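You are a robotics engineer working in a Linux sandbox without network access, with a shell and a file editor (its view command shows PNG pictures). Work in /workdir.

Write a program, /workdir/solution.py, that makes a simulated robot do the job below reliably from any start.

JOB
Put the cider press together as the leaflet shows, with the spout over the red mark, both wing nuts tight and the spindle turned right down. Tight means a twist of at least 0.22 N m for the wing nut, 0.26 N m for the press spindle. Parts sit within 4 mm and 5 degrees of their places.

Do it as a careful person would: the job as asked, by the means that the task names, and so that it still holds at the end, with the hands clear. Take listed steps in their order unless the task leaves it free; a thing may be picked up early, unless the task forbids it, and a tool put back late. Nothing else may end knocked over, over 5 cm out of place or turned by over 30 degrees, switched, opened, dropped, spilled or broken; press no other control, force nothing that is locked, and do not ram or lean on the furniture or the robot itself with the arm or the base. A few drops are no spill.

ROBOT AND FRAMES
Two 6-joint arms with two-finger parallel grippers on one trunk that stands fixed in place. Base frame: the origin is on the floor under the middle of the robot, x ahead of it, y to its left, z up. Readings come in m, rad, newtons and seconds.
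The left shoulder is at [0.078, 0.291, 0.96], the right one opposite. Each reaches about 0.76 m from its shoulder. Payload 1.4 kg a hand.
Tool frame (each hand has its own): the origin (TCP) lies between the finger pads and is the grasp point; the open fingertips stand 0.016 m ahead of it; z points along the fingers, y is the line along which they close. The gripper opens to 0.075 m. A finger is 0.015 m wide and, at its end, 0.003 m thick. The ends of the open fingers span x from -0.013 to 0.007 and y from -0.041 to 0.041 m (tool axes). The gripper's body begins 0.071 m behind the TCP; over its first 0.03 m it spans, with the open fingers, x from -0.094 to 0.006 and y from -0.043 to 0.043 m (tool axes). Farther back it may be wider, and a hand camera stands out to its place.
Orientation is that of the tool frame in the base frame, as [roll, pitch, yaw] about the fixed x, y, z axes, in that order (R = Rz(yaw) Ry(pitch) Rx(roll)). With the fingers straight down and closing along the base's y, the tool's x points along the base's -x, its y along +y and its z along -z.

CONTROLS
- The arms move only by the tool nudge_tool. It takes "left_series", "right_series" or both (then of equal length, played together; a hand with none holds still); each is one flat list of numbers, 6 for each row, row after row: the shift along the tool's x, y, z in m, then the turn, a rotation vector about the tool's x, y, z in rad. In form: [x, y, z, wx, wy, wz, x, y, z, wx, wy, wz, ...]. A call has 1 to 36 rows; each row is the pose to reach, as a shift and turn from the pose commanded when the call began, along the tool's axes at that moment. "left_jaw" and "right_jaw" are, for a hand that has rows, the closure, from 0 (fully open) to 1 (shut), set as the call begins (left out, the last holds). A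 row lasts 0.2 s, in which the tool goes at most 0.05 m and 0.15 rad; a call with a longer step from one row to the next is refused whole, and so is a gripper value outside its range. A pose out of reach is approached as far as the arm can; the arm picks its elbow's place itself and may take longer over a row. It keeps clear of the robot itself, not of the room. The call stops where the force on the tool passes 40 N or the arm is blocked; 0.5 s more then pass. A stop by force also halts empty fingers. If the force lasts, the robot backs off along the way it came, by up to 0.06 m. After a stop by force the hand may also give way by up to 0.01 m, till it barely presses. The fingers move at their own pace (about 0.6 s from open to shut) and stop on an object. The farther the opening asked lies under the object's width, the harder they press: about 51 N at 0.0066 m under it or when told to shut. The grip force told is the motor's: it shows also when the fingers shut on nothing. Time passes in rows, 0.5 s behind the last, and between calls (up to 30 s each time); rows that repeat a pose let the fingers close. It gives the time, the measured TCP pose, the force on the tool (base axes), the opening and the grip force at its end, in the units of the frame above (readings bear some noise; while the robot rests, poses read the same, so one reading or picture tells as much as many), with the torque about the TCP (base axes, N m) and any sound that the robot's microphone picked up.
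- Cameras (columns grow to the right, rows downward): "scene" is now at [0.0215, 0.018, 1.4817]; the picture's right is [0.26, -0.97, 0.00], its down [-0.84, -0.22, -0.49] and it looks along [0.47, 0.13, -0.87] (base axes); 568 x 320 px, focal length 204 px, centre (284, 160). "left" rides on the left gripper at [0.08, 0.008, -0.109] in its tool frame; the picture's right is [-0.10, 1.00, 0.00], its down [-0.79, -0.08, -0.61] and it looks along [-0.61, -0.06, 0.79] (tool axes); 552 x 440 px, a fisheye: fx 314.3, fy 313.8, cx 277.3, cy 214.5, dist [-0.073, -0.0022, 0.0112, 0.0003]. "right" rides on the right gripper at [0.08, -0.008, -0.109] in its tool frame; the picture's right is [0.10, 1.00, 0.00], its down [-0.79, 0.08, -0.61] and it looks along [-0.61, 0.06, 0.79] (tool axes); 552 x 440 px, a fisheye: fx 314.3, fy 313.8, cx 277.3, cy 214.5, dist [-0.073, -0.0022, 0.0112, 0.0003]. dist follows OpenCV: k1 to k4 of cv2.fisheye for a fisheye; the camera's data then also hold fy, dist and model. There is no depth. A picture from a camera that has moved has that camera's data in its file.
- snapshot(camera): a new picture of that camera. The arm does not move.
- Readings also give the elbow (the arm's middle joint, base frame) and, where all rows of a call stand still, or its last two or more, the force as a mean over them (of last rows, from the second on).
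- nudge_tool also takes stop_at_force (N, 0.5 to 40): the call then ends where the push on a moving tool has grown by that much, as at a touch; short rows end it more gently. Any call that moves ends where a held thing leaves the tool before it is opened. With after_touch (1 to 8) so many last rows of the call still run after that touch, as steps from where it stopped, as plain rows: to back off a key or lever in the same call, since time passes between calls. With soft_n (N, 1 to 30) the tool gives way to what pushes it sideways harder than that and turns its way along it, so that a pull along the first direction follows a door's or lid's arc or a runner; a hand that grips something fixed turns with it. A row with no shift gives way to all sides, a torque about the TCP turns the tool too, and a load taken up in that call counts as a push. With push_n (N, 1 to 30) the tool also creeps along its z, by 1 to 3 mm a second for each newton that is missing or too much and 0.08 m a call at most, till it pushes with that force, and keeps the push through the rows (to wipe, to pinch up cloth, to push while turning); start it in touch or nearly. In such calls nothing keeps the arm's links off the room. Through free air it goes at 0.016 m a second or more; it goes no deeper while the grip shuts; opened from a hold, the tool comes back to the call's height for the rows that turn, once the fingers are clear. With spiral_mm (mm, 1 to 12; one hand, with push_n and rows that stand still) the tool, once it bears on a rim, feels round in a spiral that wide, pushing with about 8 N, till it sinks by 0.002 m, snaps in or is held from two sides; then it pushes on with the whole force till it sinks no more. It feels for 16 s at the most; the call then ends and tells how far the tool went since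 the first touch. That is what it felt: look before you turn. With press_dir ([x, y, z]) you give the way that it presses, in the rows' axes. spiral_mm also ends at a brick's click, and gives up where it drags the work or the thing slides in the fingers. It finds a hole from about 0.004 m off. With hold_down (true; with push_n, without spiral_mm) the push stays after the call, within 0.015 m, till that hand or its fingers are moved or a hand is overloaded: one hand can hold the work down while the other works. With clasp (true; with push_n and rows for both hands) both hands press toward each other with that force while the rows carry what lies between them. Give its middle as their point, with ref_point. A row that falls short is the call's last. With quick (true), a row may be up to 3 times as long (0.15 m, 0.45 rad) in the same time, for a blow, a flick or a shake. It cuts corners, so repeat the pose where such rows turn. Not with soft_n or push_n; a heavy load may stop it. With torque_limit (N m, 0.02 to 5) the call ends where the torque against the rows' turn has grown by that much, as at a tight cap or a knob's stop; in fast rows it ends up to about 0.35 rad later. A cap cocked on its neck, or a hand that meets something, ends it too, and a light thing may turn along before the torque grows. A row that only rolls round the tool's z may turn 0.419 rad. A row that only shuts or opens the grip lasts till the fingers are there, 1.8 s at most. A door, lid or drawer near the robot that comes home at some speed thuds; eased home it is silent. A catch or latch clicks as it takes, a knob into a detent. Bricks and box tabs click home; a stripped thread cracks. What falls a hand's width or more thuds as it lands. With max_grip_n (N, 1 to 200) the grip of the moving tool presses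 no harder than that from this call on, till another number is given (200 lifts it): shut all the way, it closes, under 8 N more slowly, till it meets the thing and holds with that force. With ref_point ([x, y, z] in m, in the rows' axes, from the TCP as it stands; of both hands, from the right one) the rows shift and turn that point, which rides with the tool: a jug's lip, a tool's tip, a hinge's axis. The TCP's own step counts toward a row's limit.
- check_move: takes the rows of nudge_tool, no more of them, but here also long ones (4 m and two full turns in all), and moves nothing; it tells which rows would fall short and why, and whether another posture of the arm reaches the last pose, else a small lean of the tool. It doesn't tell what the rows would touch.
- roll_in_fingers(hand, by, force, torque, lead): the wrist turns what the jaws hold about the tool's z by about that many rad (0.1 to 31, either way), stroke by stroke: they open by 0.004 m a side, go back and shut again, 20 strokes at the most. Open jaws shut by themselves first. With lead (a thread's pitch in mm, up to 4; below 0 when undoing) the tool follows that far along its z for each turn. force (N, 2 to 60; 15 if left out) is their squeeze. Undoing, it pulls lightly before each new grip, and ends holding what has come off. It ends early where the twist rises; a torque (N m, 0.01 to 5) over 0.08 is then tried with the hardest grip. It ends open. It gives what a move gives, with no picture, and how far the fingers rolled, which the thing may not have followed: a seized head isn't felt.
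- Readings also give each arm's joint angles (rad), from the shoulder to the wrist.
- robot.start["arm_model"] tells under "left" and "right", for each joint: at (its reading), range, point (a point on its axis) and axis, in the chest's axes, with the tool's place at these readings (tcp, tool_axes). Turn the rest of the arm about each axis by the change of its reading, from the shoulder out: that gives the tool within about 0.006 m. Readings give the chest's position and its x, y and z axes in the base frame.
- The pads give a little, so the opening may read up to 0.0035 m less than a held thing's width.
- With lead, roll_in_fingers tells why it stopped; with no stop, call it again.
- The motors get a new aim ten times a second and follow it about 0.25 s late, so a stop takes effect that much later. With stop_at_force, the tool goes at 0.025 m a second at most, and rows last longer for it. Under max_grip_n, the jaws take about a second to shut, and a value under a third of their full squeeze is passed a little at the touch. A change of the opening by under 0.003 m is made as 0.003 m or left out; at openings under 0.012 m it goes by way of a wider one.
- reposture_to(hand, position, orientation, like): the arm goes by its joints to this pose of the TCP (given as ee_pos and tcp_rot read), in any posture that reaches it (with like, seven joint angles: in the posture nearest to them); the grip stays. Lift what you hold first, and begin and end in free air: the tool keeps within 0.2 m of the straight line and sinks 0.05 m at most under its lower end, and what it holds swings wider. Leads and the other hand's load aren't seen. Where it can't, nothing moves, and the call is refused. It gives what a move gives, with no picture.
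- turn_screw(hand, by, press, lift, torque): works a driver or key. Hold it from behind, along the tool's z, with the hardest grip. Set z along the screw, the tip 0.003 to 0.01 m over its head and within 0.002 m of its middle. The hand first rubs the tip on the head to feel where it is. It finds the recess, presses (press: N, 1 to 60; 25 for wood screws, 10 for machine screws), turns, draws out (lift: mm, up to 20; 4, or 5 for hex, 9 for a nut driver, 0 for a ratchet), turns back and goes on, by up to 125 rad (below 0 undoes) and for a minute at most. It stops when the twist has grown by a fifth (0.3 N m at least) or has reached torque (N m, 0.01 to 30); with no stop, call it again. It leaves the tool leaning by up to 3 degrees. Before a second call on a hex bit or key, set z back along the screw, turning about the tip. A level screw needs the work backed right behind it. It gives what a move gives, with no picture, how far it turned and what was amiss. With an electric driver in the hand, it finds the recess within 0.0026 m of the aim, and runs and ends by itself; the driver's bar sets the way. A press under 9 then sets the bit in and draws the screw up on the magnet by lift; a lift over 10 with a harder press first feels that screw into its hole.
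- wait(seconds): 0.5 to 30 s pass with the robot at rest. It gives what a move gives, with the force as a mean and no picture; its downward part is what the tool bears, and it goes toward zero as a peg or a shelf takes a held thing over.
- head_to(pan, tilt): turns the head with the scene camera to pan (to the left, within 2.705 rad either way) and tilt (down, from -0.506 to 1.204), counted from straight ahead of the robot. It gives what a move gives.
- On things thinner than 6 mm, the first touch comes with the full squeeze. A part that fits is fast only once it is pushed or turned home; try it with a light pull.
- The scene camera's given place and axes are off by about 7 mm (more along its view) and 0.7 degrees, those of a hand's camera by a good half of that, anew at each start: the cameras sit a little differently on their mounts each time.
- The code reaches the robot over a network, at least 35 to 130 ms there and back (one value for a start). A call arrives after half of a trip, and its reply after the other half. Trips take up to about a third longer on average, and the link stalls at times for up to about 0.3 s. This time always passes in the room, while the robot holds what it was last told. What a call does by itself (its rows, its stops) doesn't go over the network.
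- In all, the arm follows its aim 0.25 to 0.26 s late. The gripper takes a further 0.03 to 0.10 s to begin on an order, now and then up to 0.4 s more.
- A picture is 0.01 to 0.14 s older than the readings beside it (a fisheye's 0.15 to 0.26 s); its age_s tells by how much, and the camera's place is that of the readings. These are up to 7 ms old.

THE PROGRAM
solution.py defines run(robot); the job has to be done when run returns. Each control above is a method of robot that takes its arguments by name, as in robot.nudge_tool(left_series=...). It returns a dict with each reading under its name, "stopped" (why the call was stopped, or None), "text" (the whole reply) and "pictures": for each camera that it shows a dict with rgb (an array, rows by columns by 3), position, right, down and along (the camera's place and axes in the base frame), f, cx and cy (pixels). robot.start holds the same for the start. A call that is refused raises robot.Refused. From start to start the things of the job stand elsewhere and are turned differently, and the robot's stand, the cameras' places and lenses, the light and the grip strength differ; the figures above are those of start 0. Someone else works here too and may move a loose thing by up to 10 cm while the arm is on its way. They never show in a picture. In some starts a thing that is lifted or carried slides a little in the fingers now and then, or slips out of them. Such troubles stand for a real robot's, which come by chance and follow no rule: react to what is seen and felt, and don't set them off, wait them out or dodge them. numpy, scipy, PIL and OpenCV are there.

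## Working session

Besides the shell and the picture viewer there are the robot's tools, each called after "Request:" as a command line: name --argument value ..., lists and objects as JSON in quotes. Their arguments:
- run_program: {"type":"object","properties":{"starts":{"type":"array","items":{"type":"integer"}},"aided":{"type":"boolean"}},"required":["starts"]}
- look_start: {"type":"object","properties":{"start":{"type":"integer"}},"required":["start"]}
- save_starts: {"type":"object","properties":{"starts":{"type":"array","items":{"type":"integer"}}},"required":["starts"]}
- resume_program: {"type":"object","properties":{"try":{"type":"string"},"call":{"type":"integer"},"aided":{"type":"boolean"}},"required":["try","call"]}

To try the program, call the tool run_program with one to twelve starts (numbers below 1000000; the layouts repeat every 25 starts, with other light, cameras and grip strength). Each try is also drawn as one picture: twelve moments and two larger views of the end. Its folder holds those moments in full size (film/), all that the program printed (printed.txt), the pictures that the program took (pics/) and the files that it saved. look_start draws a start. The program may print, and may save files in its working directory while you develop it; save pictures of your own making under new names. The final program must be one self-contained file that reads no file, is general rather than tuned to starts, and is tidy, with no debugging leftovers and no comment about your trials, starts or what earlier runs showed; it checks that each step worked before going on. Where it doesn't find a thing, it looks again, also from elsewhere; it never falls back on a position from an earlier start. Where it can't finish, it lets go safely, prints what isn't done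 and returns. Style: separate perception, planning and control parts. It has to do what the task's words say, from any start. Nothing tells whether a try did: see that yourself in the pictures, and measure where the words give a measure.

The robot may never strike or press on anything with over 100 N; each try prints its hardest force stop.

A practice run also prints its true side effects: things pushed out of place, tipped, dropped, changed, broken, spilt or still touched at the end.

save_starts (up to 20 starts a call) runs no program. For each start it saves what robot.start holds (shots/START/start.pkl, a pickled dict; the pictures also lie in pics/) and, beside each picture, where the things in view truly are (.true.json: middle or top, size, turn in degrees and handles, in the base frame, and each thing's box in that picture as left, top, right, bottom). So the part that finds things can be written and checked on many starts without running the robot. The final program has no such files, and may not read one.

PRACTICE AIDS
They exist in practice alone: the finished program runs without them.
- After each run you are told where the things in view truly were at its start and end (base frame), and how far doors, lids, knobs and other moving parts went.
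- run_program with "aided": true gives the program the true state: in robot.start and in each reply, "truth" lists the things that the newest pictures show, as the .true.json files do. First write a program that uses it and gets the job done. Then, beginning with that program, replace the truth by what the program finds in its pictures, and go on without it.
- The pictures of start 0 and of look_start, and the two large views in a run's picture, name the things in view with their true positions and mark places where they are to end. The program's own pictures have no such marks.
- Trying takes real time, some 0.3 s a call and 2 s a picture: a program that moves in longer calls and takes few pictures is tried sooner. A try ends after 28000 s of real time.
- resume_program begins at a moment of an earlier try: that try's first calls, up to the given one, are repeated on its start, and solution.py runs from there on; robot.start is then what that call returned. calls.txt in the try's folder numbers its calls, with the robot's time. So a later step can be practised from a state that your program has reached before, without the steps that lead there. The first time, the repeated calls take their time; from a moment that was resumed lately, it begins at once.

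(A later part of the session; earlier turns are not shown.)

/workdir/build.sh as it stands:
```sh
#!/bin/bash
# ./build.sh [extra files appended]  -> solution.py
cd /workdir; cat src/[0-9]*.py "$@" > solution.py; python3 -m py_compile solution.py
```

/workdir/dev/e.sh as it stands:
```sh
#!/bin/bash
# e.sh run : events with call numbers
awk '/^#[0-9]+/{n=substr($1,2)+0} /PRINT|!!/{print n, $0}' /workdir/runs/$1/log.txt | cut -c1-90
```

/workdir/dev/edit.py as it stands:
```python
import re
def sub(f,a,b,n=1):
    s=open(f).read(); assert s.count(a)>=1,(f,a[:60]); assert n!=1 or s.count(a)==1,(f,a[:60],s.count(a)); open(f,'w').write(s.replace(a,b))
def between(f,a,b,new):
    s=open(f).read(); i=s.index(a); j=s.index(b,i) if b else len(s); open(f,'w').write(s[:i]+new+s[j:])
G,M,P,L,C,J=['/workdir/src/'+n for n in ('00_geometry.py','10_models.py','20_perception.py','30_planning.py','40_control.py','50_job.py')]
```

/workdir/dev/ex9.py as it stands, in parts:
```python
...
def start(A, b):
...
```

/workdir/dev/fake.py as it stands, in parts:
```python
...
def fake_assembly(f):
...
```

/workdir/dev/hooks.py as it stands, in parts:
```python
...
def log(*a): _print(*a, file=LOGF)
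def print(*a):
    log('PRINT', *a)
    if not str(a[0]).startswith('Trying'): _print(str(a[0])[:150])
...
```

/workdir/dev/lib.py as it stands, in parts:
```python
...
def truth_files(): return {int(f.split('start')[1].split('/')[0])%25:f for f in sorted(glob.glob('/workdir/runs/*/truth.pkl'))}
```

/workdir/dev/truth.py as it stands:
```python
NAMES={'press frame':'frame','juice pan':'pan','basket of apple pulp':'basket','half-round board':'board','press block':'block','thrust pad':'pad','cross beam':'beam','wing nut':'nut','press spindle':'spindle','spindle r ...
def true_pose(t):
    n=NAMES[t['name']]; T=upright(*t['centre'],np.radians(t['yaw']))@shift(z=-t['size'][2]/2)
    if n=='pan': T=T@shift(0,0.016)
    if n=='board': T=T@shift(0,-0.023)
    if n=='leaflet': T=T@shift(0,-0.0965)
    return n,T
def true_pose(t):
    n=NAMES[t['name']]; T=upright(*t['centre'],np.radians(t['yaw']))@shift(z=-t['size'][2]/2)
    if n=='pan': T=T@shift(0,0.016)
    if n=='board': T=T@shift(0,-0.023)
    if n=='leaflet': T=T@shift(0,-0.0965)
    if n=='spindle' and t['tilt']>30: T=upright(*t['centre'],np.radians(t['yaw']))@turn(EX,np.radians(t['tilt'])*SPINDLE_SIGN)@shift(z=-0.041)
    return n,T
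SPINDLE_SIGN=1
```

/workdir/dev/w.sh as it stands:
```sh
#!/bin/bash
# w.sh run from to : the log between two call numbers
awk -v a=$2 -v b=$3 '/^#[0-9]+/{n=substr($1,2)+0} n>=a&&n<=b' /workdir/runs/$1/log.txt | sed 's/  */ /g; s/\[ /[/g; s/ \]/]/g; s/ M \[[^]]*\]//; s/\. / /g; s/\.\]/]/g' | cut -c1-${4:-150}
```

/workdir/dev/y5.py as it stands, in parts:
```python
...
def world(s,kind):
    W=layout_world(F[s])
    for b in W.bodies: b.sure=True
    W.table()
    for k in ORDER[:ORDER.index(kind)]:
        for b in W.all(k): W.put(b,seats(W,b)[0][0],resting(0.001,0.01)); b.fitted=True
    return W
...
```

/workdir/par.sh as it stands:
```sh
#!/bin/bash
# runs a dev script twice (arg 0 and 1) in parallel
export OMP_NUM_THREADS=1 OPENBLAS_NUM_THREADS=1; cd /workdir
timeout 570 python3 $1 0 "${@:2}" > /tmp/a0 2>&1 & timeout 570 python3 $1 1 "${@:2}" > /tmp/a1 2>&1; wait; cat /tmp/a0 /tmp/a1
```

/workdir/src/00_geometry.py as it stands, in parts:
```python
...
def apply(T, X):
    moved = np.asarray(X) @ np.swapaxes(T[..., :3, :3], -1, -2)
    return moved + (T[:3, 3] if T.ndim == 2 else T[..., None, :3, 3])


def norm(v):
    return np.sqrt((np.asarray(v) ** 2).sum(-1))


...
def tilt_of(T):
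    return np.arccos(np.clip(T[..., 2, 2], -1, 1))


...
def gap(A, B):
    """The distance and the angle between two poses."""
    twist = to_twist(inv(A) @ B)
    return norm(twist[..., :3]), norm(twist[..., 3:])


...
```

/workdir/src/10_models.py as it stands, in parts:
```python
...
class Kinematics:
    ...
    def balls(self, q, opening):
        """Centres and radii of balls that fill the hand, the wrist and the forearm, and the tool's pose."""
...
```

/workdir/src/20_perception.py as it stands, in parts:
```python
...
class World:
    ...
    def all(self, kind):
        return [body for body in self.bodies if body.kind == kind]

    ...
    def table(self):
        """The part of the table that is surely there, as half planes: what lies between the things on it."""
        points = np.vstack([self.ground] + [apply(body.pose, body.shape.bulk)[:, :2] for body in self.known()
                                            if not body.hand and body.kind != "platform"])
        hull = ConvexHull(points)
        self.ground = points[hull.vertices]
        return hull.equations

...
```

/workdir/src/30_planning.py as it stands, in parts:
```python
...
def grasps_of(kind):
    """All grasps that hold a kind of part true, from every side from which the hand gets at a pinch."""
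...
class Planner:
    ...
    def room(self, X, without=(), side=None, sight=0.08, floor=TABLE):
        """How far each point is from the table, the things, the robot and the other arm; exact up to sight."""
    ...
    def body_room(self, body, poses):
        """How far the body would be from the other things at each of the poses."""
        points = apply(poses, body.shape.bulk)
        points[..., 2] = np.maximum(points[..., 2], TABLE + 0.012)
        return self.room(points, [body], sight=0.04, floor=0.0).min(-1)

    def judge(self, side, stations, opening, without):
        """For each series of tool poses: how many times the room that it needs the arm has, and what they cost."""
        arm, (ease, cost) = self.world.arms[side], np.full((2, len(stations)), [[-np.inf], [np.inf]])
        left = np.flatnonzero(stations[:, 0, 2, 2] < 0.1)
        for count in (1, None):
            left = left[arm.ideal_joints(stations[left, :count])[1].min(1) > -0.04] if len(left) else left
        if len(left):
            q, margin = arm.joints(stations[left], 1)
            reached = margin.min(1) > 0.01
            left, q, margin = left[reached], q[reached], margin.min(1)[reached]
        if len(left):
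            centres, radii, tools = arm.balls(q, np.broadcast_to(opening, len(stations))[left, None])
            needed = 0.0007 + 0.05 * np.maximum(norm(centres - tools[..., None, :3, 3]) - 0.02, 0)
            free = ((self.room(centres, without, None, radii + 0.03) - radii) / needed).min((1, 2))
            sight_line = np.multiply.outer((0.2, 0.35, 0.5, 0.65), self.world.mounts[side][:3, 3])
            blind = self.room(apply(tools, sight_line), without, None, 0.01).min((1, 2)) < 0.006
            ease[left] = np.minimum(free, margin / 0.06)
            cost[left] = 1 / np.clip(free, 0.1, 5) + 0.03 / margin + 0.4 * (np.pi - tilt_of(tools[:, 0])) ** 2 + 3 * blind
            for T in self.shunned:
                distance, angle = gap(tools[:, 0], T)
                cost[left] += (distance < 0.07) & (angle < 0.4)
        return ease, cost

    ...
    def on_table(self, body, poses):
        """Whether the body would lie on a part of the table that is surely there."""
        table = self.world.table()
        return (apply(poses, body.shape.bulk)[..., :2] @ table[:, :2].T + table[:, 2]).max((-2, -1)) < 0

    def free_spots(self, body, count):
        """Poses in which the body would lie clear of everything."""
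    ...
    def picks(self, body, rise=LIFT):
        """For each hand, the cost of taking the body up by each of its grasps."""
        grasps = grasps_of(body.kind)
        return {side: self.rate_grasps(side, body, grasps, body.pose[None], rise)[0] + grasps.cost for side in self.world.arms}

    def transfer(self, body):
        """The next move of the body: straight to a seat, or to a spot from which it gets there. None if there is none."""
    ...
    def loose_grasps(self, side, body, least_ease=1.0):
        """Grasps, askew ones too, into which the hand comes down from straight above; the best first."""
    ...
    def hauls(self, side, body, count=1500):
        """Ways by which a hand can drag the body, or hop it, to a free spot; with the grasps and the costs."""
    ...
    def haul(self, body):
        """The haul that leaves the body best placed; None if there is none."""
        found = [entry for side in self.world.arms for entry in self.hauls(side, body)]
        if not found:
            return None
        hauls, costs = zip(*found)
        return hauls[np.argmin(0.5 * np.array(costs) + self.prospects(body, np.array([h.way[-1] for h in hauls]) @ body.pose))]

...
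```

```bash
cd /workdir && python3 - <<'EOF'
exec(open('dev/edit.py').read())
sub(L, """        if len(left):
            centres, radii, tools = arm.balls(q, np.broadcast_to(opening, len(stations))[left, None])
            needed = 0.0007 + 0.05 * np.maximum(norm(centres - tools[..., None, :3, 3]) - 0.02, 0)
            free = ((self.room(centres, without, None, radii + 0.03) - radii) / needed).min((1, 2))
            sight_line = np.multiply.outer((0.2, 0.35, 0.5, 0.65), self.world.mounts[side][:3, 3])
            blind = self.room(apply(tools, sight_line), without, None, 0.01).min((1, 2)) < 0.006
            ease[left] = np.minimum(free, margin / 0.06)
            cost[left] = 1 / np.clip(free, 0.1, 5) + 0.03 / margin + 0.4 * (np.pi - tilt_of(tools[:, 0])) ** 2 + 3 * blind
            for T in self.shunned:
                distance, angle = gap(tools[:, 0], T)
                cost[left] += (distance < 0.07) & (angle < 0.4)
        return ease, cost
""", """        if len(left):
            centres, radii, tools = arm.balls(q, np.broadcast_to(opening, len(stations))[left, None])
            needed = 0.0007 + 0.05 * np.maximum(norm(centres - tools[..., None, :3, 3]) - 0.02, 0)
            free = ((self.room(centres, without, None, radii + 0.03) - radii) / needed).min((1, 2))
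            sight_line = np.multiply.outer((0.2, 0.35, 0.5, 0.65), self.world.mounts[side][:3, 3])
            blind = self.room(apply(tools, sight_line), without, None, 0.01).min((1, 2)) < 0.006
            ease[left] = np.minimum(free, margin / 0.06)
            cost[left] = 1 / np.clip(free, 0.1, 5) + 0.03 / margin + 0.4 * (np.pi - tilt_of(tools[:, 0])) ** 2 + 3 * blind
            for T in self.shunned:
                distance, angle = gap(tools[:, 0], T)
                cost[left] += (distance < 0.07) & (angle < 0.4)
        return ease, cost
""")
sub(L, """        arm, (ease, cost) = self.world.arms[side], np.full((2, len(stations)), [[-np.inf], [np.inf]])
        left =""", """        opening = np.broadcast_to(opening, len(stations))
        if len(stations) > 3000:
            return np.hstack([self.judge(side, stations[i:i + 3000], opening[i:i + 3000], without) for i in range(0, len(stations), 3000)])
        arm, (ease, cost) = self.world.arms[side], np.full((2, len(stations)), [[-np.inf], [np.inf]])
        left =""")
sub(L, "arm.balls(q, np.broadcast_to(opening, len(stations))[left, None])", "arm.balls(q, opening[left, None])")
EOF
./build.sh && ./par.sh dev/p3.py block basket 13 17; free -m
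```

```text
13 bas l30(11s)|blo Hrblw44c1.5^5/11 l8(15s) 32s sim 70s
rss 397
17 bas Hlbaw7c0.6^9/-4 l30(11s)|blo r30l15(9s) 25s sim 87s
rss 442
               total        used        free      shared  buff/cache   available
Mem:            3984         371        3548          13         304        3613
Swap:              0           0           0
```

```bash
cd /workdir && cat > dev/m1.py <<'EOF'
exec(open('/workdir/dev/fake.py').read())
import resource, tracemalloc
F=truth_files(); A=fake_assembly(F[13]); W=A.world
print('base',resource.getrusage(0).ru_maxrss//1024)
tracemalloc.start()
def m(name,f):
    tracemalloc.reset_peak(); f(); print(name,[x>>20 for x in tracemalloc.get_traced_memory()],resource.getrusage(0).ru_maxrss//1024)
for k in ('pan','basket','block','board','pad','beam','nut','spindle'): m('grasps '+k,lambda:print(len(grasps_of(k).cost),end=' '))
b=W['block']
m('picks',lambda:A.planner.picks(b))
m('loose',lambda:A.planner.loose_grasps('right',b))
m('hauls',lambda:A.planner.hauls('right',b))
m('spots',lambda:A.planner.free_spots(b,200))
m('haul',lambda:A.planner.haul(b))
m('transfer',lambda:A.planner.transfer(W['basket']))
EOF
python3 dev/m1.py
```

```text
base 119
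912 grasps pan [0, 72] 192
480 grasps basket [0, 60] 192
1920 grasps block [0, 15] 192
605 grasps board [0, 38] 192
4608 grasps pad [1, 30] 192
1644 grasps beam [1, 22] 192
1956 grasps nut [1, 24] 192
5134 grasps spindle [2, 68] 198
picks [2, 16] 198
loose [2, 104] 237
hauls [2, 230] 397
spots [2, 211] 397
haul [2, 232] 397
transfer [2, 23] 397
```

```bash
cd /workdir && python3 - <<'EOF'
exec(open('dev/edit.py').read())
sub(L, """        opening = np.broadcast_to(opening, len(stations))
        if len(stations) > 3000:
            return np.hstack([self.judge(side, stations[i:i + 3000], opening[i:i + 3000], without) for i in range(0, len(stations), 3000)])
""", "")
sub(L, "arm.balls(q, opening[left, None])", "arm.balls(q, np.broadcast_to(opening, len(stations))[left, None])")
sub(L, """        points = apply(poses, body.shape.bulk)
        points[..., 2]""", """        if poses.size > 4000 and len(poses) > 1:
            return np.concatenate([self.body_room(body, half) for half in np.array_split(poses, 2)])
        points = apply(poses, body.shape.bulk)
        points[..., 2]""")
EOF
./build.sh && python3 dev/m1.py | tail -6 && ./par.sh dev/p3.py block basket 13 17
```

```text
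picks [2, 16] 202
loose [2, 104] 243
hauls [2, 230] 372
spots [2, 211] 393
haul [2, 232] 393
transfer [2, 23] 393
13 bas l30(12s)|blo Hrblw44c1.5^5/11 l8(15s) 32s sim 70s
rss 396
17 bas Hlbaw7c0.6^9/-4 l30(11s)|blo r30l15(9s) 25s sim 87s
rss 451
```

```bash
cd /workdir && python3 - <<'EOF'
exec(open('dev/edit.py').read())
sub(L, """        if poses.size > 4000 and len(poses) > 1:
            return np.concatenate([self.body_room(body, half) for half in np.array_split(poses, 2)])
""", "")
sub(L, """        table = self.world.table()
        return (apply(poses, body.shape.bulk)[..., :2] @ table[:, :2].T + table[:, 2]).max((-2, -1)) < 0
""", """        points = apply(poses, body.shape.bulk)[..., :2]
        return np.all([(points @ edge[:2]).max(-1) + edge[2] < 0 for edge in self.world.table()], 0)
""")
EOF
./build.sh && python3 dev/m1.py | tail -6 && ./par.sh dev/p3.py block basket 13 17
```

```text
picks [2, 16] 198
loose [2, 104] 237
hauls [2, 230] 398
spots [2, 62] 398
haul [2, 232] 398
transfer [2, 23] 398
13 bas l30(11s)|blo Hrblw44c1.5^5/11 l8(14s) 31s sim 70s
rss 396
17 bas Hlbaw7c0.6^9/-4 l30(11s)|blo r30l15(9s) 25s sim 87s
rss 449
```

```bash
cd /workdir && python3 - <<'EOF'
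exec(open('dev/edit.py').read())
sub(L, """        arm, (ease, cost) = self.world.arms[side], np.full((2, len(stations)), [[-np.inf], [np.inf]])
        left =""", """        opening, half = np.broadcast_to(opening, len(stations)), len(stations) // 2
        if stations.size > 80000:
            return np.hstack([self.judge(side, stations[part], opening[part], without) for part in np.s_[:half, half:]])
        arm, (ease, cost) = self.world.arms[side], np.full((2, len(stations)), [[-np.inf], [np.inf]])
        left =""")
sub(L, "arm.balls(q, np.broadcast_to(opening, len(stations))[left, None])", "arm.balls(q, opening[left, None])")
EOF
./build.sh && python3 dev/m1.py | tail -6 && ./par.sh dev/p3.py block basket 13 17
```

```text
picks [2, 11] 198
loose [2, 59] 198
hauls [2, 65] 198
spots [2, 62] 198
haul [2, 67] 198
transfer [2, 23] 198
13 bas l30(12s)|blo Hrblw44c1.5^5/11 l8(14s) 32s sim 70s
rss 188
17 bas Hlbaw7c0.6^9/-4 l30(10s)|blo r30l15(9s) 25s sim 87s
rss 297
```

```bash
cd /workdir && cat >> dev/full.py <<'EOF'
    import resource; log('rss', resource.getrusage(0).ru_maxrss // 1024)
EOF
./build.sh dev/hooks.py dev/full.py && tail -5 solution.py
```

```text
def run(robot):
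    try: begin(robot).build()
    except Exception: log(traceback.format_exc()); print(traceback.format_exc()[-150:])
    import resource; log('rss', resource.getrusage(0).ru_maxrss // 1024)
```

Request:
run_program --starts '[102,103,105,109,111,113,115,117,118,119,123]' --aided true

```text
start 102: the program ran to its end; ended at 1628 s after 743 calls; force stops 0; side effects: none; picture: runs/022_start102/film.png
truly, at the start (base frame, m): press frame middle [0.491, 0.094, 0.844], turned -89.0 degrees; juice pan middle [0.496, 0.402, 0.752], turned 65.0 degrees; basket of apple pulp middle [0.707, 0.341, 0.785], turned 64.0 degrees; half-round board middle [0.576, -0.415, 0.756], turned -162.0 degrees; half-round board middle [0.637, -0.27, 0.756], turned -81.0 degrees; press block middle [0.345, -0.016, 0.751], turned -20.0 degrees; thrust pad middle [0.341, -0.187, 0.751], turned -163.0 degrees; cross beam middle [0.52, -0.111, 0.749], turned 8.0 degrees; wing nut middle [0.345, -0.119, 0.75], turned 148.0 degrees; wing nut middle [0.402, -0.205, 0.75], turned 152.0 degrees; press spindle middle [0.699, 0.064, 0.751], turned 45.0 degrees
truly, at the end (base frame, m): press frame middle [0.49, 0.093, 0.844], turned -89.0 degrees; juice pan middle [0.475, 0.092, 0.778], turned -89.0 degrees; basket of apple pulp middle [0.49, 0.094, 0.815], turned 58.0 degrees; half-round board middle [0.466, 0.093, 0.858], turned 91.0 degrees; half-round board middle [0.514, 0.096, 0.858], turned -89.0 degrees; press block middle [0.488, 0.095, 0.885], turned 92.0 degrees; thrust pad middle [0.487, 0.094, 0.901], turned -160.0 degrees; cross beam middle [0.491, 0.093, 0.931], turned -89.0 degrees; wing nut middle [0.488, 0.195, 0.95], turned -78.0 degrees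; wing nut middle [0.492, -0.009, 0.95], turned 163.0 degrees; press spindle middle [0.699, 0.064, 0.751], turned 45.0 degrees; padded jacket on a hanger middle [-0.231, -0.599, 1.097], turned 178.0 degrees
Giving up: the spindle didn't get into its place. Not done: spindle.

start 103: the program ran to its end; ended at 1689 s after 784 calls; force stops 0; side effects: none; picture: runs/022_start103/film.png
truly, at the start (base frame, m): press frame middle [0.404, 0.216, 0.844], turned 85.0 degrees; juice pan middle [0.445, 0.586, 0.752], turned 155.0 degrees; basket of apple pulp middle [0.61, 0.364, 0.785], turned -138.0 degrees; half-round board middle [0.376, -0.088, 0.756], turned 162.0 degrees; half-round board middle [0.532, -0.127, 0.756], turned -85.0 degrees; press block middle [0.622, -0.12, 0.751], turned -3.0 degrees; thrust pad middle [0.296, -0.203, 0.751], turned -98.0 degrees; cross beam middle [0.372, -0.002, 0.749], turned -2.0 degrees; wing nut middle [0.289, -0.071, 0.75], turned -58.0 degrees; wing nut middle [0.384, -0.188, 0.75], turned -177.0 degrees; press spindle middle [0.626, 0.11, 0.751], turned 176.0 degrees
truly, at the end (base frame, m): press frame middle [0.404, 0.216, 0.844], turned 85.0 degrees; juice pan middle [0.421, 0.214, 0.778], turned 85.0 degrees; basket of apple pulp middle [0.404, 0.216, 0.815], turned -174.0 degrees; half-round board middle [0.379, 0.218, 0.858], turned 84.0 degrees; half-round board middle [0.428, 0.214, 0.858], turned -96.0 degrees; press block middle [0.403, 0.215, 0.885], turned 85.0 degrees; thrust pad middle [0.403, 0.216, 0.901], turned -91.0 degrees; cross beam middle [0.405, 0.216, 0.931], turned 85.0 degrees; wing nut middle [0.395, 0.114, 0.95], turned 68.0 degrees; wing nut middle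 [0.414, 0.317, 0.95], turned -155.0 degrees; press spindle middle [0.405, 0.216, 0.954], turned -51.0 degrees
The press is put together, and both nuts and the spindle are tight.

start 105: the program ran to its end; ended at 2127 s after 985 calls; force stops 0; side effects: none; picture: runs/022_start105/film.png
truly, at the start (base frame, m): press frame middle [0.4, 0.097, 0.844], turned -4.0 degrees; juice pan middle [0.39, 0.39, 0.752], turned -133.0 degrees; basket of apple pulp middle [0.645, 0.229, 0.785], turned -106.0 degrees; half-round board middle [0.603, -0.206, 0.756], turned 119.0 degrees; half-round board middle [0.505, -0.186, 0.756], turned -105.0 degrees; press block middle [0.316, -0.142, 0.751], turned -51.0 degrees; thrust pad middle [0.345, -0.052, 0.751], turned 50.0 degrees; cross beam middle [0.515, -0.077, 0.749], turned -2.0 degrees; wing nut middle [0.418, -0.215, 0.75], turned -144.0 degrees; wing nut middle [0.357, -0.288, 0.75], turned -158.0 degrees; press spindle middle [0.631, 0.084, 0.751], turned 63.0 degrees; spindle rest middle [0.599, 0.015, 0.757], turned -98.0 degrees
truly, at the end (base frame, m): press frame middle [0.4, 0.097, 0.844], turned -4.0 degrees; juice pan middle [0.397, 0.081, 0.778], turned -4.0 degrees; basket of apple pulp middle [0.398, 0.095, 0.815], turned -156.0 degrees; half-round board middle [0.399, 0.119, 0.858], turned -4.0 degrees; half-round board middle [0.398, 0.071, 0.858], turned 175.0 degrees; press block middle [0.398, 0.096, 0.885], turned -2.0 degrees; thrust pad middle [0.398, 0.097, 0.901], turned 60.0 degrees; cross beam middle [0.399, 0.097, 0.931], turned -4.0 degrees; wing nut middle [0.298, 0.104, 0.95], turned -65.0 degrees; wing nut middle [0.502, 0.09, 0.95], turned -122.0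 degrees; press spindle middle [0.399, 0.097, 0.954], turned -24.0 degrees
The press is put together, and both nuts and the spindle are tight.

start 109: the program ran to its end; ended at 1670 s after 735 calls; force stops 0; side effects: none; picture: runs/022_start109/film.png
truly, at the start (base frame, m): press frame middle [0.386, 0.227, 0.844], turned -86.0 degrees; juice pan middle [0.404, 0.579, 0.752], turned -143.0 degrees; basket of apple pulp middle [0.639, 0.429, 0.785], turned -125.0 degrees; half-round board middle [0.27, -0.171, 0.756], turned -107.0 degrees; half-round board middle [0.432, -0.1, 0.756], turned -167.0 degrees; press block middle [0.589, -0.065, 0.751], turned -178.0 degrees; thrust pad middle [0.247, -0.006, 0.751], turned -142.0 degrees; cross beam middle [0.416, 0.007, 0.749], turned 4.0 degrees; wing nut middle [0.477, -0.267, 0.75], turned 103.0 degrees; wing nut middle [0.329, -0.081, 0.75], turned -110.0 degrees; press spindle middle [0.596, 0.034, 0.751], turned 78.0 degrees; spindle rest middle [0.558, 0.115, 0.757], turned -90.0 degrees
truly, at the end (base frame, m): press frame middle [0.386, 0.227, 0.844], turned -86.0 degrees; juice pan middle [0.37, 0.226, 0.778], turned -86.0 degrees; basket of apple pulp middle [0.385, 0.228, 0.815], turned -146.0 degrees; half-round board middle [0.409, 0.23, 0.858], turned -87.0 degrees; half-round board middle [0.361, 0.225, 0.858], turned 94.0 degrees; press block middle [0.386, 0.229, 0.885], turned -84.0 degrees; thrust pad middle [0.386, 0.228, 0.901], turned -142.0 degrees; cross beam middle [0.385, 0.228, 0.931], turned 94.0 degrees; wing nut middle [0.392, 0.126, 0.95], turned 166.0 degrees; wing nut middle [0.379, 0.329, 0.95], turned -87.0 degrees; press spindle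 middle [0.385, 0.228, 0.954], turned -51.0 degrees
The press is put together, and both nuts and the spindle are tight.

start 111: the program ran to its end; ended at 1653 s after 717 calls; force stops 0; side effects: none; picture: runs/022_start111/film.png
truly, at the start (base frame, m): press frame middle [0.49, 0.092, 0.844], turned -93.0 degrees; juice pan middle [0.373, 0.41, 0.752], turned -19.0 degrees; basket of apple pulp middle [0.57, 0.326, 0.785], turned 12.0 degrees; half-round board middle [0.518, -0.335, 0.756], turned -172.0 degrees; half-round board middle [0.334, -0.079, 0.756], turned -67.0 degrees; press block middle [0.335, 0.033, 0.751], turned 99.0 degrees; thrust pad middle [0.346, -0.282, 0.751], turned 94.0 degrees; cross beam middle [0.526, -0.106, 0.749], turned 169.0 degrees; wing nut middle [0.507, -0.256, 0.75], turned 44.0 degrees; wing nut middle [0.67, -0.324, 0.75], turned -42.0 degrees; press spindle middle [0.685, 0.095, 0.751], turned 96.0 degrees; spindle rest middle [0.676, 0.038, 0.757], turned -94.0 degrees
truly, at the end (base frame, m): press frame middle [0.491, 0.097, 0.844], turned -93.0 degrees; juice pan middle [0.476, 0.097, 0.778], turned -93.0 degrees; basket of apple pulp middle [0.49, 0.097, 0.815], turned -38.0 degrees; half-round board middle [0.467, 0.097, 0.858], turned 88.0 degrees; half-round board middle [0.514, 0.096, 0.858], turned -94.0 degrees; press block middle [0.491, 0.098, 0.885], turned 88.0 degrees; thrust pad middle [0.492, 0.1, 0.901], turned 84.0 degrees; cross beam middle [0.491, 0.097, 0.931], turned 87.0 degrees; wing nut middle [0.486, -0.005, 0.95], turned 147.0 degrees; wing nut middle [0.496, 0.199, 0.95], turned 101.0 degrees; press spindle middle [0.685, 0.095, 0.751], turned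 96.0 degrees
Giving up: the spindle didn't get into its place. Not done: spindle.

start 113: the program ran to its end; ended at 1782 s after 804 calls; force stops 0; side effects: none; picture: runs/022_start113/film.png
truly, at the start (base frame, m): press frame middle [0.307, 0.105, 0.844], turned 3.0 degrees; juice pan middle [0.277, 0.397, 0.752], turned 78.0 degrees; basket of apple pulp middle [0.66, 0.355, 0.785], turned 2.0 degrees; half-round board middle [0.251, -0.206, 0.756], turned 138.0 degrees; half-round board middle [0.363, -0.149, 0.756], turned 87.0 degrees; press block middle [0.21, -0.094, 0.751], turned 163.0 degrees; thrust pad middle [0.526, -0.192, 0.751], turned 175.0 degrees; cross beam middle [0.385, -0.033, 0.749], turned 0.0 degrees; wing nut middle [0.309, -0.309, 0.75], turned -100.0 degrees; wing nut middle [0.405, -0.293, 0.75], turned -20.0 degrees; press spindle middle [0.461, -0.116, 0.751], turned -108.0 degrees; spindle rest middle [0.508, 0.065, 0.757], turned -90.0 degrees; leaflet middle [0.675, -0.125, 0.873], turned -86.0 degrees
truly, at the end (base frame, m): press frame middle [0.307, 0.106, 0.844], turned 2.0 degrees; juice pan middle [0.307, 0.091, 0.778], turned 2.0 degrees; basket of apple pulp middle [0.306, 0.106, 0.815], turned 27.0 degrees; half-round board middle [0.308, 0.083, 0.858], turned -177.0 degrees; press block middle [0.307, 0.106, 0.885], turned -176.0 degrees; thrust pad middle [0.307, 0.106, 0.901], turned 171.0 degrees; cross beam middle [0.307, 0.106, 0.931], turned 3.0 degrees; wing nut middle [0.205, 0.102, 0.95], turned 1.0 degrees; wing nut middle [0.409, 0.11, 0.95], turned -66.0 degrees; press spindle middle [0.307, 0.106, 0.954], turned 8.0 degrees
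The press is put together, and both nuts and the spindle are tight.

start 115: the program ran to its end; ended at 3730 s after 1326 calls; force stops 0; side effects: cider nut1 on the floor; picture: runs/022_start115/film.png
truly, at the start (base frame, m): press frame middle [0.465, 0.188, 0.844], turned -92.0 degrees; juice pan middle [0.36, 0.472, 0.752], turned 77.0 degrees; basket of apple pulp middle [0.557, 0.433, 0.785], turned -7.0 degrees; half-round board middle [0.324, -0.085, 0.756], turned 128.0 degrees; half-round board middle [0.449, -0.076, 0.756], turned -142.0 degrees; press block middle [0.554, -0.205, 0.751], turned -93.0 degrees; thrust pad middle [0.557, -0.095, 0.751], turned -169.0 degrees; cross beam middle [0.485, 0.017, 0.749], turned 0.0 degrees; wing nut middle [0.401, -0.228, 0.75], turned -25.0 degrees; wing nut middle [0.47, -0.211, 0.75], turned -114.0 degrees; press spindle middle [0.651, 0.274, 0.751], turned 56.0 degrees; spindle rest middle [0.608, 0.115, 0.757], turned -90.0 degrees
truly, at the end (base frame, m): press frame middle [0.465, 0.188, 0.844], turned -92.0 degrees; juice pan middle [0.448, 0.189, 0.778], turned -92.0 degrees; basket of apple pulp middle [0.466, 0.189, 0.815], turned -48.0 degrees; half-round board middle [0.441, 0.189, 0.858], turned 88.0 degrees; half-round board middle [0.489, 0.189, 0.858], turned -92.0 degrees; press block middle [0.466, 0.189, 0.885], turned 89.0 degrees; thrust pad middle [0.467, 0.19, 0.901], turned -169.0 degrees; cross beam middle [0.465, 0.189, 0.931], turned -92.0 degrees; wing nut middle [0.461, 0.086, 0.95], turned -18.0 degrees; wing nut middle [-0.057, -0.607, 0.009], turned 126.0 degrees; press spindle middle [0.652, 0.276, 0.751], turned 56.0 degrees
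Giving up: the nut didn't get into its place. Not done: nut, spindle.

start 117: the program ran to its end; ended at 1812 s after 847 calls; force stops 0; side effects: none; picture: runs/022_start117/film.png
truly, at the start (base frame, m): press frame middle [0.47, 0.136, 0.844], turned -91.0 degrees; juice pan middle [0.441, 0.454, 0.752], turned -139.0 degrees; basket of apple pulp middle [0.731, 0.381, 0.785], turned -85.0 degrees; half-round board middle [0.302, 0.08, 0.756], turned 83.0 degrees; half-round board middle [0.32, -0.118, 0.756], turned -178.0 degrees; press block middle [0.635, -0.207, 0.751], turned -63.0 degrees; thrust pad middle [0.608, -0.129, 0.751], turned 23.0 degrees; cross beam middle [0.485, -0.033, 0.749], turned 0.0 degrees; wing nut middle [0.522, -0.275, 0.75], turned 178.0 degrees; wing nut middle [0.343, -0.205, 0.75], turned -42.0 degrees; press spindle middle [0.445, -0.11, 0.751], turned 176.0 degrees
truly, at the end (base frame, m): press frame middle [0.47, 0.136, 0.844], turned -91.0 degrees; juice pan middle [0.456, 0.136, 0.778], turned -91.0 degrees; basket of apple pulp middle [0.469, 0.136, 0.815], turned -99.0 degrees; half-round board middle [0.494, 0.137, 0.858], turned -92.0 degrees; half-round board middle [0.445, 0.136, 0.858], turned 89.0 degrees; press block middle [0.469, 0.136, 0.885], turned 91.0 degrees; thrust pad middle [0.47, 0.136, 0.901], turned 51.0 degrees; cross beam middle [0.47, 0.136, 0.931], turned -91.0 degrees; wing nut middle [0.468, 0.034, 0.95], turned 162.0 degrees; wing nut middle [0.472, 0.238, 0.95], turned -161.0 degrees; press spindle middle [0.47, 0.136, 0.954], turned -56.0 degrees
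The press is put together, and both nuts and the spindle are tight.

start 118: the program ran to its end; ended at 2372 s after 749 calls; force stops 0; side effects: none; picture: runs/022_start118/film.png
truly, at the start (base frame, m): press frame middle [0.467, 0.029, 0.844], turned -90.0 degrees; juice pan middle [0.393, 0.326, 0.752], turned -157.0 degrees; basket of apple pulp middle [0.617, 0.292, 0.785], turned -36.0 degrees; half-round board middle [0.311, -0.084, 0.756], turned -98.0 degrees; half-round board middle [0.533, -0.383, 0.756], turned 165.0 degrees; press block middle [0.631, -0.302, 0.751], turned 6.0 degrees; thrust pad middle [0.491, -0.259, 0.751], turned -68.0 degrees; cross beam middle [0.497, -0.16, 0.749], turned -4.0 degrees; wing nut middle [0.343, -0.355, 0.75], turned 144.0 degrees; wing nut middle [0.436, -0.223, 0.75], turned 58.0 degrees; press spindle middle [0.625, 0.062, 0.751], turned 142.0 degrees
truly, at the end (base frame, m): press frame middle [0.467, 0.029, 0.844], turned -90.0 degrees; juice pan middle [0.451, 0.029, 0.778], turned -91.0 degrees; basket of apple pulp middle [0.467, 0.03, 0.815], turned -66.0 degrees; half-round board middle [0.359, -0.085, 0.754], turned -85.0 degrees; half-round board middle [0.533, -0.383, 0.756], turned 165.0 degrees; press block middle [0.631, -0.302, 0.751], turned 6.0 degrees; thrust pad middle [0.491, -0.259, 0.751], turned -68.0 degrees; cross beam middle [0.497, -0.16, 0.749], turned -4.0 degrees; wing nut middle [0.343, -0.355, 0.75], turned 144.0 degrees; wing nut middle [0.436, -0.223, 0.75], turned 58.0 degrees; press spindle middle [0.607, 0.179, 0.751], turned 172.0 degrees
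Giving up: the board didn't get into its place. Not done: board, board, block, pad, beam, nut, nut, spindle.

start 119: the program ran to its end; ended at 1739 s after 837 calls; force stops 0; side effects: none; picture: runs/022_start119/film.png
truly, at the start (base frame, m): press frame middle [0.398, 0.204, 0.844], turned 5.0 degrees; juice pan middle [0.416, 0.451, 0.752], turned -162.0 degrees; basket of apple pulp middle [0.647, 0.342, 0.785], turned -160.0 degrees; half-round board middle [0.305, 0.041, 0.756], turned 21.0 degrees; half-round board middle [0.527, -0.259, 0.756], turned 22.0 degrees; press block middle [0.454, -0.027, 0.751], turned -86.0 degrees; thrust pad middle [0.335, -0.163, 0.751], turned -167.0 degrees; cross beam middle [0.731, 0.159, 0.749], turned -174.0 degrees; wing nut middle [0.291, -0.233, 0.75], turned -14.0 degrees; wing nut middle [0.508, -0.119, 0.75], turned 11.0 degrees; press spindle middle [0.675, 0.066, 0.781], turned -89.0 degrees; spindle rest middle [0.636, 0.051, 0.757], turned -82.0 degrees
truly, at the end (base frame, m): press frame middle [0.398, 0.204, 0.844], turned 5.0 degrees; juice pan middle [0.399, 0.189, 0.778], turned 5.0 degrees; basket of apple pulp middle [0.396, 0.204, 0.815], turned 166.0 degrees; half-round board middle [0.393, 0.227, 0.858], turned 5.0 degrees; half-round board middle [0.399, 0.179, 0.858], turned -176.0 degrees; press block middle [0.395, 0.204, 0.885], turned -172.0 degrees; thrust pad middle [0.396, 0.204, 0.901], turned -159.0 degrees; cross beam middle [0.397, 0.203, 0.931], turned -175.0 degrees; wing nut middle [0.499, 0.213, 0.95], turned 37.0 degrees; wing nut middle [0.296, 0.194, 0.95], turned -12.0 degrees; press spindle middle [0.397, 0.203, 0.954], turned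 163.0 degrees
The press is put together, and both nuts and the spindle are tight.

start 123: the program ran to its end; ended at 2053 s after 998 calls; force stops 0; side effects: none; picture: runs/022_start123/film.png
truly, at the start (base frame, m): press frame middle [0.463, 0.13, 0.844], turned -93.0 degrees; juice pan middle [0.407, 0.439, 0.752], turned -127.0 degrees; basket of apple pulp middle [0.712, 0.209, 0.785], turned 134.0 degrees; half-round board middle [0.382, -0.114, 0.756], turned -3.0 degrees; half-round board middle [0.316, 0.242, 0.756], turned -114.0 degrees; press block middle [0.641, -0.26, 0.751], turned 169.0 degrees; thrust pad middle [0.405, -0.19, 0.751], turned 41.0 degrees; cross beam middle [0.409, -0.05, 0.749], turned 0.0 degrees; wing nut middle [0.571, -0.206, 0.75], turned -82.0 degrees; wing nut middle [0.541, -0.317, 0.75], turned 131.0 degrees; press spindle middle [0.624, -0.07, 0.751], turned -124.0 degrees; spindle rest middle [0.608, 0.065, 0.757], turned -90.0 degrees
truly, at the end (base frame, m): press frame middle [0.463, 0.13, 0.844], turned -93.0 degrees; juice pan middle [0.447, 0.131, 0.778], turned -93.0 degrees; basket of apple pulp middle [0.464, 0.131, 0.815], turned 140.0 degrees; half-round board middle [0.44, 0.131, 0.858], turned 87.0 degrees; half-round board middle [0.488, 0.131, 0.858], turned -92.0 degrees; press block middle [0.462, 0.13, 0.885], turned -90.0 degrees; thrust pad middle [0.462, 0.13, 0.901], turned 52.0 degrees; cross beam middle [0.462, 0.13, 0.931], turned -93.0 degrees; wing nut middle [0.458, 0.028, 0.95], turned -68.0 degrees; wing nut middle [0.467, 0.232, 0.95], turned -94.0 degrees; press spindle middle [0.462, 0.13, 0.954], turned -44.0 degrees
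The press is put together, and both nuts and the spindle are tight.
```

```bash
cd /workdir; for s in 102 103 105 109 111 113 115 117 118 119 123; do echo "== $s $(tail -1 runs/022_start$s/log.txt)"; dev/e.sh 022_start$s | grep PRINT | sed 's/PRINT Trying again: //' | awk '{n=$1; $1=""; if($0==p){c++} else {if(p)print m, p, (c>1?"x" c:""); p=$0; m=n; c=1}} END{print m,p}' | head -24; done
```

```text
== 102 rss 414
65  the spindle calls for another grasp. 
742  no hand gets at the spindle. x12
742  PRINT Giving up: the spindle didn't get into its place. Not done: spindle.
== 103 rss 417
297  the nut isn't where it should be. 
634  a pose is out of the left arm's reach. 
783  PRINT The press is put together, and both nuts and the spindle are tight.
== 105 rss 414
663  the frame isn't where it should be. 
741  the left hand met something. 
748  the spindle isn't where it should be. x3
822  a pose is out of the left arm's reach. 
832  the spindle isn't where it should be. 
984  PRINT The press is put together, and both nuts and the spindle are tight.
== 109 rss 408
564  the spindle isn't where it should be. 
734  PRINT The press is put together, and both nuts and the spindle are tight.
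== 111 rss 427
29  the spindle isn't where it should be. 
508  the nut isn't where it should be. 
716  no hand gets at the spindle. x12
716  PRINT Giving up: the spindle didn't get into its place. Not done: spindle.
== 113 rss 400
282  the nut isn't where it should be. 
480  a pose is out of the right arm's reach. 
803  PRINT The press is put together, and both nuts and the spindle are tight.
== 115 rss 410
85  the basket isn't where it should be. 
214  the pad slipped out of the fingers. 
304  the nut isn't where it should be. 
354  not found: nut. x3
726  the nut isn't where it should be. 
779  not found: nut. x11
1324  PRINT Giving up: the nut didn't get into its place. Not done: nut, spindle.
== 117 rss 412
94  the board isn't where it should be. 
846  PRINT The press is put together, and both nuts and the spindle are tight.
== 118 rss 385
30  the spindle calls for another grasp. 
143  the board slipped out of the fingers. 
197  not found: board. x11
747  PRINT Giving up: the board didn't get into its place. Not done: board, board, block, p
== 119 rss 397
404  the nut isn't where it should be. 
643  the spindle isn't where it should be. 
836  PRINT The press is put together, and both nuts and the spindle are tight.
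== 123 rss 430
172  the block isn't where it should be. 
186  a pose is out of the right arm's reach. x4
740  the spindle calls for another grasp. 
997  PRINT The press is put together, and both nuts and the spindle are tight.
```

```bash
cd /workdir && echo 102; dev/w.sh 022_start102 20 72 | grep -v "^#" | head -40; echo 111; dev/w.sh 022_start111 20 75 | grep -v "^#" | head -40
```

```text
102
 see#22 lea0.91 pan0.61 bas0.59 res0.75 spi0.62 0.4s
> search #22 left FLpBBRB..SPNN [40 55 108] (4s)
 see#24 fra0.66 lea0.92 pan0.57 bas0.63 res0.83 spi0.51 0.4s
> search #24 left FLpBBRB..SPNN [30 37 111] (5s)
 see#26 pan0.67 bas0.60 0.3s
> search #26 left FLPBBRB..SPNN [44 40 102] (6s)
 see#28 fra0.68 lea0.63 bea0.70 res0.71 boa0.86 pad0.66 nut0.69 nut0.61 0.4s
> search #28 left FLPBBRBbbSPNN [31 -10 106] (6s)
 see#30 fra0.65 bea0.91 res0.91 boa0.73 blo0.79 spi0.44 nut0.64 nut0.59 0.3s
> search #30 left FLPBBRBbBSPNN [27 0 103] (4s)
 see#33 lea0.80 bea0.93 res0.66 boa0.82 boa0.63(1.1mm,0.3) spi0.63 pad0.77 nut0.66 nut0.66 0.4s
> search #33 right FLPBBRBBBSPNN [55 -45 100] (3s)
== saved survey33 call 33
> survey done at 152s real 516 cpu 92 
> barred spindle (4s)
> haul spindle NONE (3s)
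> transfer pan l w3 lean 23 final True 
 see#36 pan0.62 bas0.58 1.6s
 see#39 pan0.58 bas0.54 1.2s
 see#42 pan*0.53(2.4mm,1.8) bas0.53 1.3s
 see#45 fra0.62 lea0.75 pan*0.56(3.8mm,0.5) bea0.86 res0.89 blo0.81 spi0.79 pad0.71 nut0.57 1.8s
 see#49 fra0.66 pan*0.56(1.3mm,0.2) bea0.82 res0.87 blo0.82 spi0.80 pad0.68 nut0.50 0.7s
 see#53 fra0.62 pan*0.56(0.2mm,0.1) bea0.79 res0.86 blo0.83 spi0.78 pad0.69 nut0.56 0.8s
> line_up [0.7 -0.6 37.9] yaw -0 tilt 0.4 
 see#55 fra0.64 pan*0.57(0.5mm,0.1) bea0.85 res0.85 blo0.81 spi0.76 pad0.66 nut0.54 0.9s
> enters True [-0.4 -1.2 29.1] yaw 0 tilt 0.2 
 see#59 fra0.61 pan*0.57(1.6mm,0.2) bea0.86 res0.84 blo0.83 spi0.73 pad0.62 nut0.52 0.7s
> line_up [0.8 0.2 27.7] yaw -0 tilt 0.2 
 see#64 fra0.58 lea0.61 pan0.61 bea0.88 res0.88 blo0.84 spi0.68 pad0.73 nut0.58 1.3s
> let_go pan [1.6 0.8 26.3] yaw -0 tilt 0.2 TRUE [1 1 26] yaw -1 tilt 0 
== saved fit2 call 64
> keep_at pan done at 231s real 727 cpu 128 
> barred spindle (3s)
> haul spindle l w14 lean 38 c5.8 drag [-7.1 132.7 0] 19.4 (4s)
 see#66 fra0.88 lea0.71 pan0.70 bea0.73 res0.87 boa0.84 boa0.64 spi0.58(1.4mm,1.8) 0.9s
!! haul: the spindle calls for another grasp
PRINT Trying again: the spindle calls for another grasp.
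> haul spindle NONE (2s)
> transfer basket l w7 lean 37 final True 
 see#68 fra0.84 lea0.78 pan0.75 bas0.57 bea0.81 res0.87 boa0.79 boa0.57 spi0.68 1.4s
111
 see#22 fra0.64 lea0.89 pan0.31 bea0.79 res0.86 boa0.81 boa0.82 blo0.77 spi0.48 nut0.59 0.6s
> search #22 left FLPBBRBbBSPn [22 10 111] (5s)
 see#24 fra0.55 lea0.85 bea0.91 boa0.77 boa0.79 pad0.84 nut0.57 0.5s
> search #24 left FLPBBRBBBSPNn [51 3 110] (3s)
 see#27 lea0.95 nut0.59 0.4s
> search #27 right FLPBBRBBBSPNN [58 -29 100] 
== saved survey27 call 27
> survey done at 122s real 393 cpu 66 
> barred spindle (4s)
> haul spindle l w9 lean 44 c2.7 hop [-41.9 96.4 0] -61.9 (4s)
 see#30 fra0.45 res0.30 spi0.14 1.5s
!! haul: the spindle isn't where it should be
PRINT Trying again: the spindle isn't where it should be.
 see#32 fra0.41 lea0.30 bas0.43 bea0.12 res0.14 0.7s
> search #32 left FLPBBRBBBsPNN [66 22 102] (6s)
 see#35 fra0.31 res0.62 spi0.33 0.4s
> search #35 left FLPBBRBBBsPNN [57 13 103] (2s)
 see#37 fra0.63 lea0.49 bea0.23 res0.57 boa0.31 spi0.42 nut0.20 0.3s
> search #37 left FLPBBRBBBSPNN [50 8 109] 
== saved survey37 call 37
> survey done at 180s real 525 cpu 91 
> haul spindle NONE (3s)
> transfer pan l w3 lean 22 final True 
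 see#39 fra0.46 lea0.51 pan0.60(2.9mm,0.6) bas0.65 bea0.55 1.3s
 see#42 fra0.43 lea0.44 pan0.56 bas0.66 bea0.48 nut0.49 1.0s
 see#47 fra0.43 lea0.59 pan*0.57(3.0mm,3.0) bea0.58 1.3s
 see#49 fra0.50 lea0.29 pan*0.57(2.5mm,1.1) bea0.24 res0.41 boa0.25 blo0.27 pad0.65 1.7s
 see#53 fra0.52 lea0.22 pan*0.57(0.5mm,0.4) bea0.14 res0.53 boa0.23 blo0.23 pad0.93 0.8s
 see#56 fra0.53 lea0.28 pan*0.58(0.2mm,0.2) bea0.25 res0.55 boa0.22 blo0.19 pad0.85 0.7s
> line_up [0.4 -0.6 37.5] yaw 0 tilt 0.2 
 see#58 fra0.55 lea0.59 pan*0.57(0.7mm,0.2) bea0.66 res0.48 boa0.70 blo0.14 pad0.79 1.0s
> enters True [-0.6 -0.2 31] yaw 0 tilt 0.2 
 see#61 fra0.54 pan*0.57(0.4mm,0.2) bea0.61 res0.49 boa0.73 blo0.22 pad0.68 0.7s
> line_up [-0.6 -0.1 29] yaw 0 tilt 0.1 
 see#66 fra0.61(3.4mm,0.1) lea0.72 pan0.57(2.9mm,0.3) bea0.81 res0.70 boa0.82 boa0.68 blo0.43 spi0.20 pad0.70 nut0.55 1.9s
> let_go pan [0.5 0.5 26.8] yaw 0 tilt 0.1 TRUE [1 1 26] yaw -0 tilt 0 
== saved fit2 call 66
> keep_at pan done at 253s real 723 cpu 129 
> barred spindle (4s)
> haul spindle NONE (3s)
```

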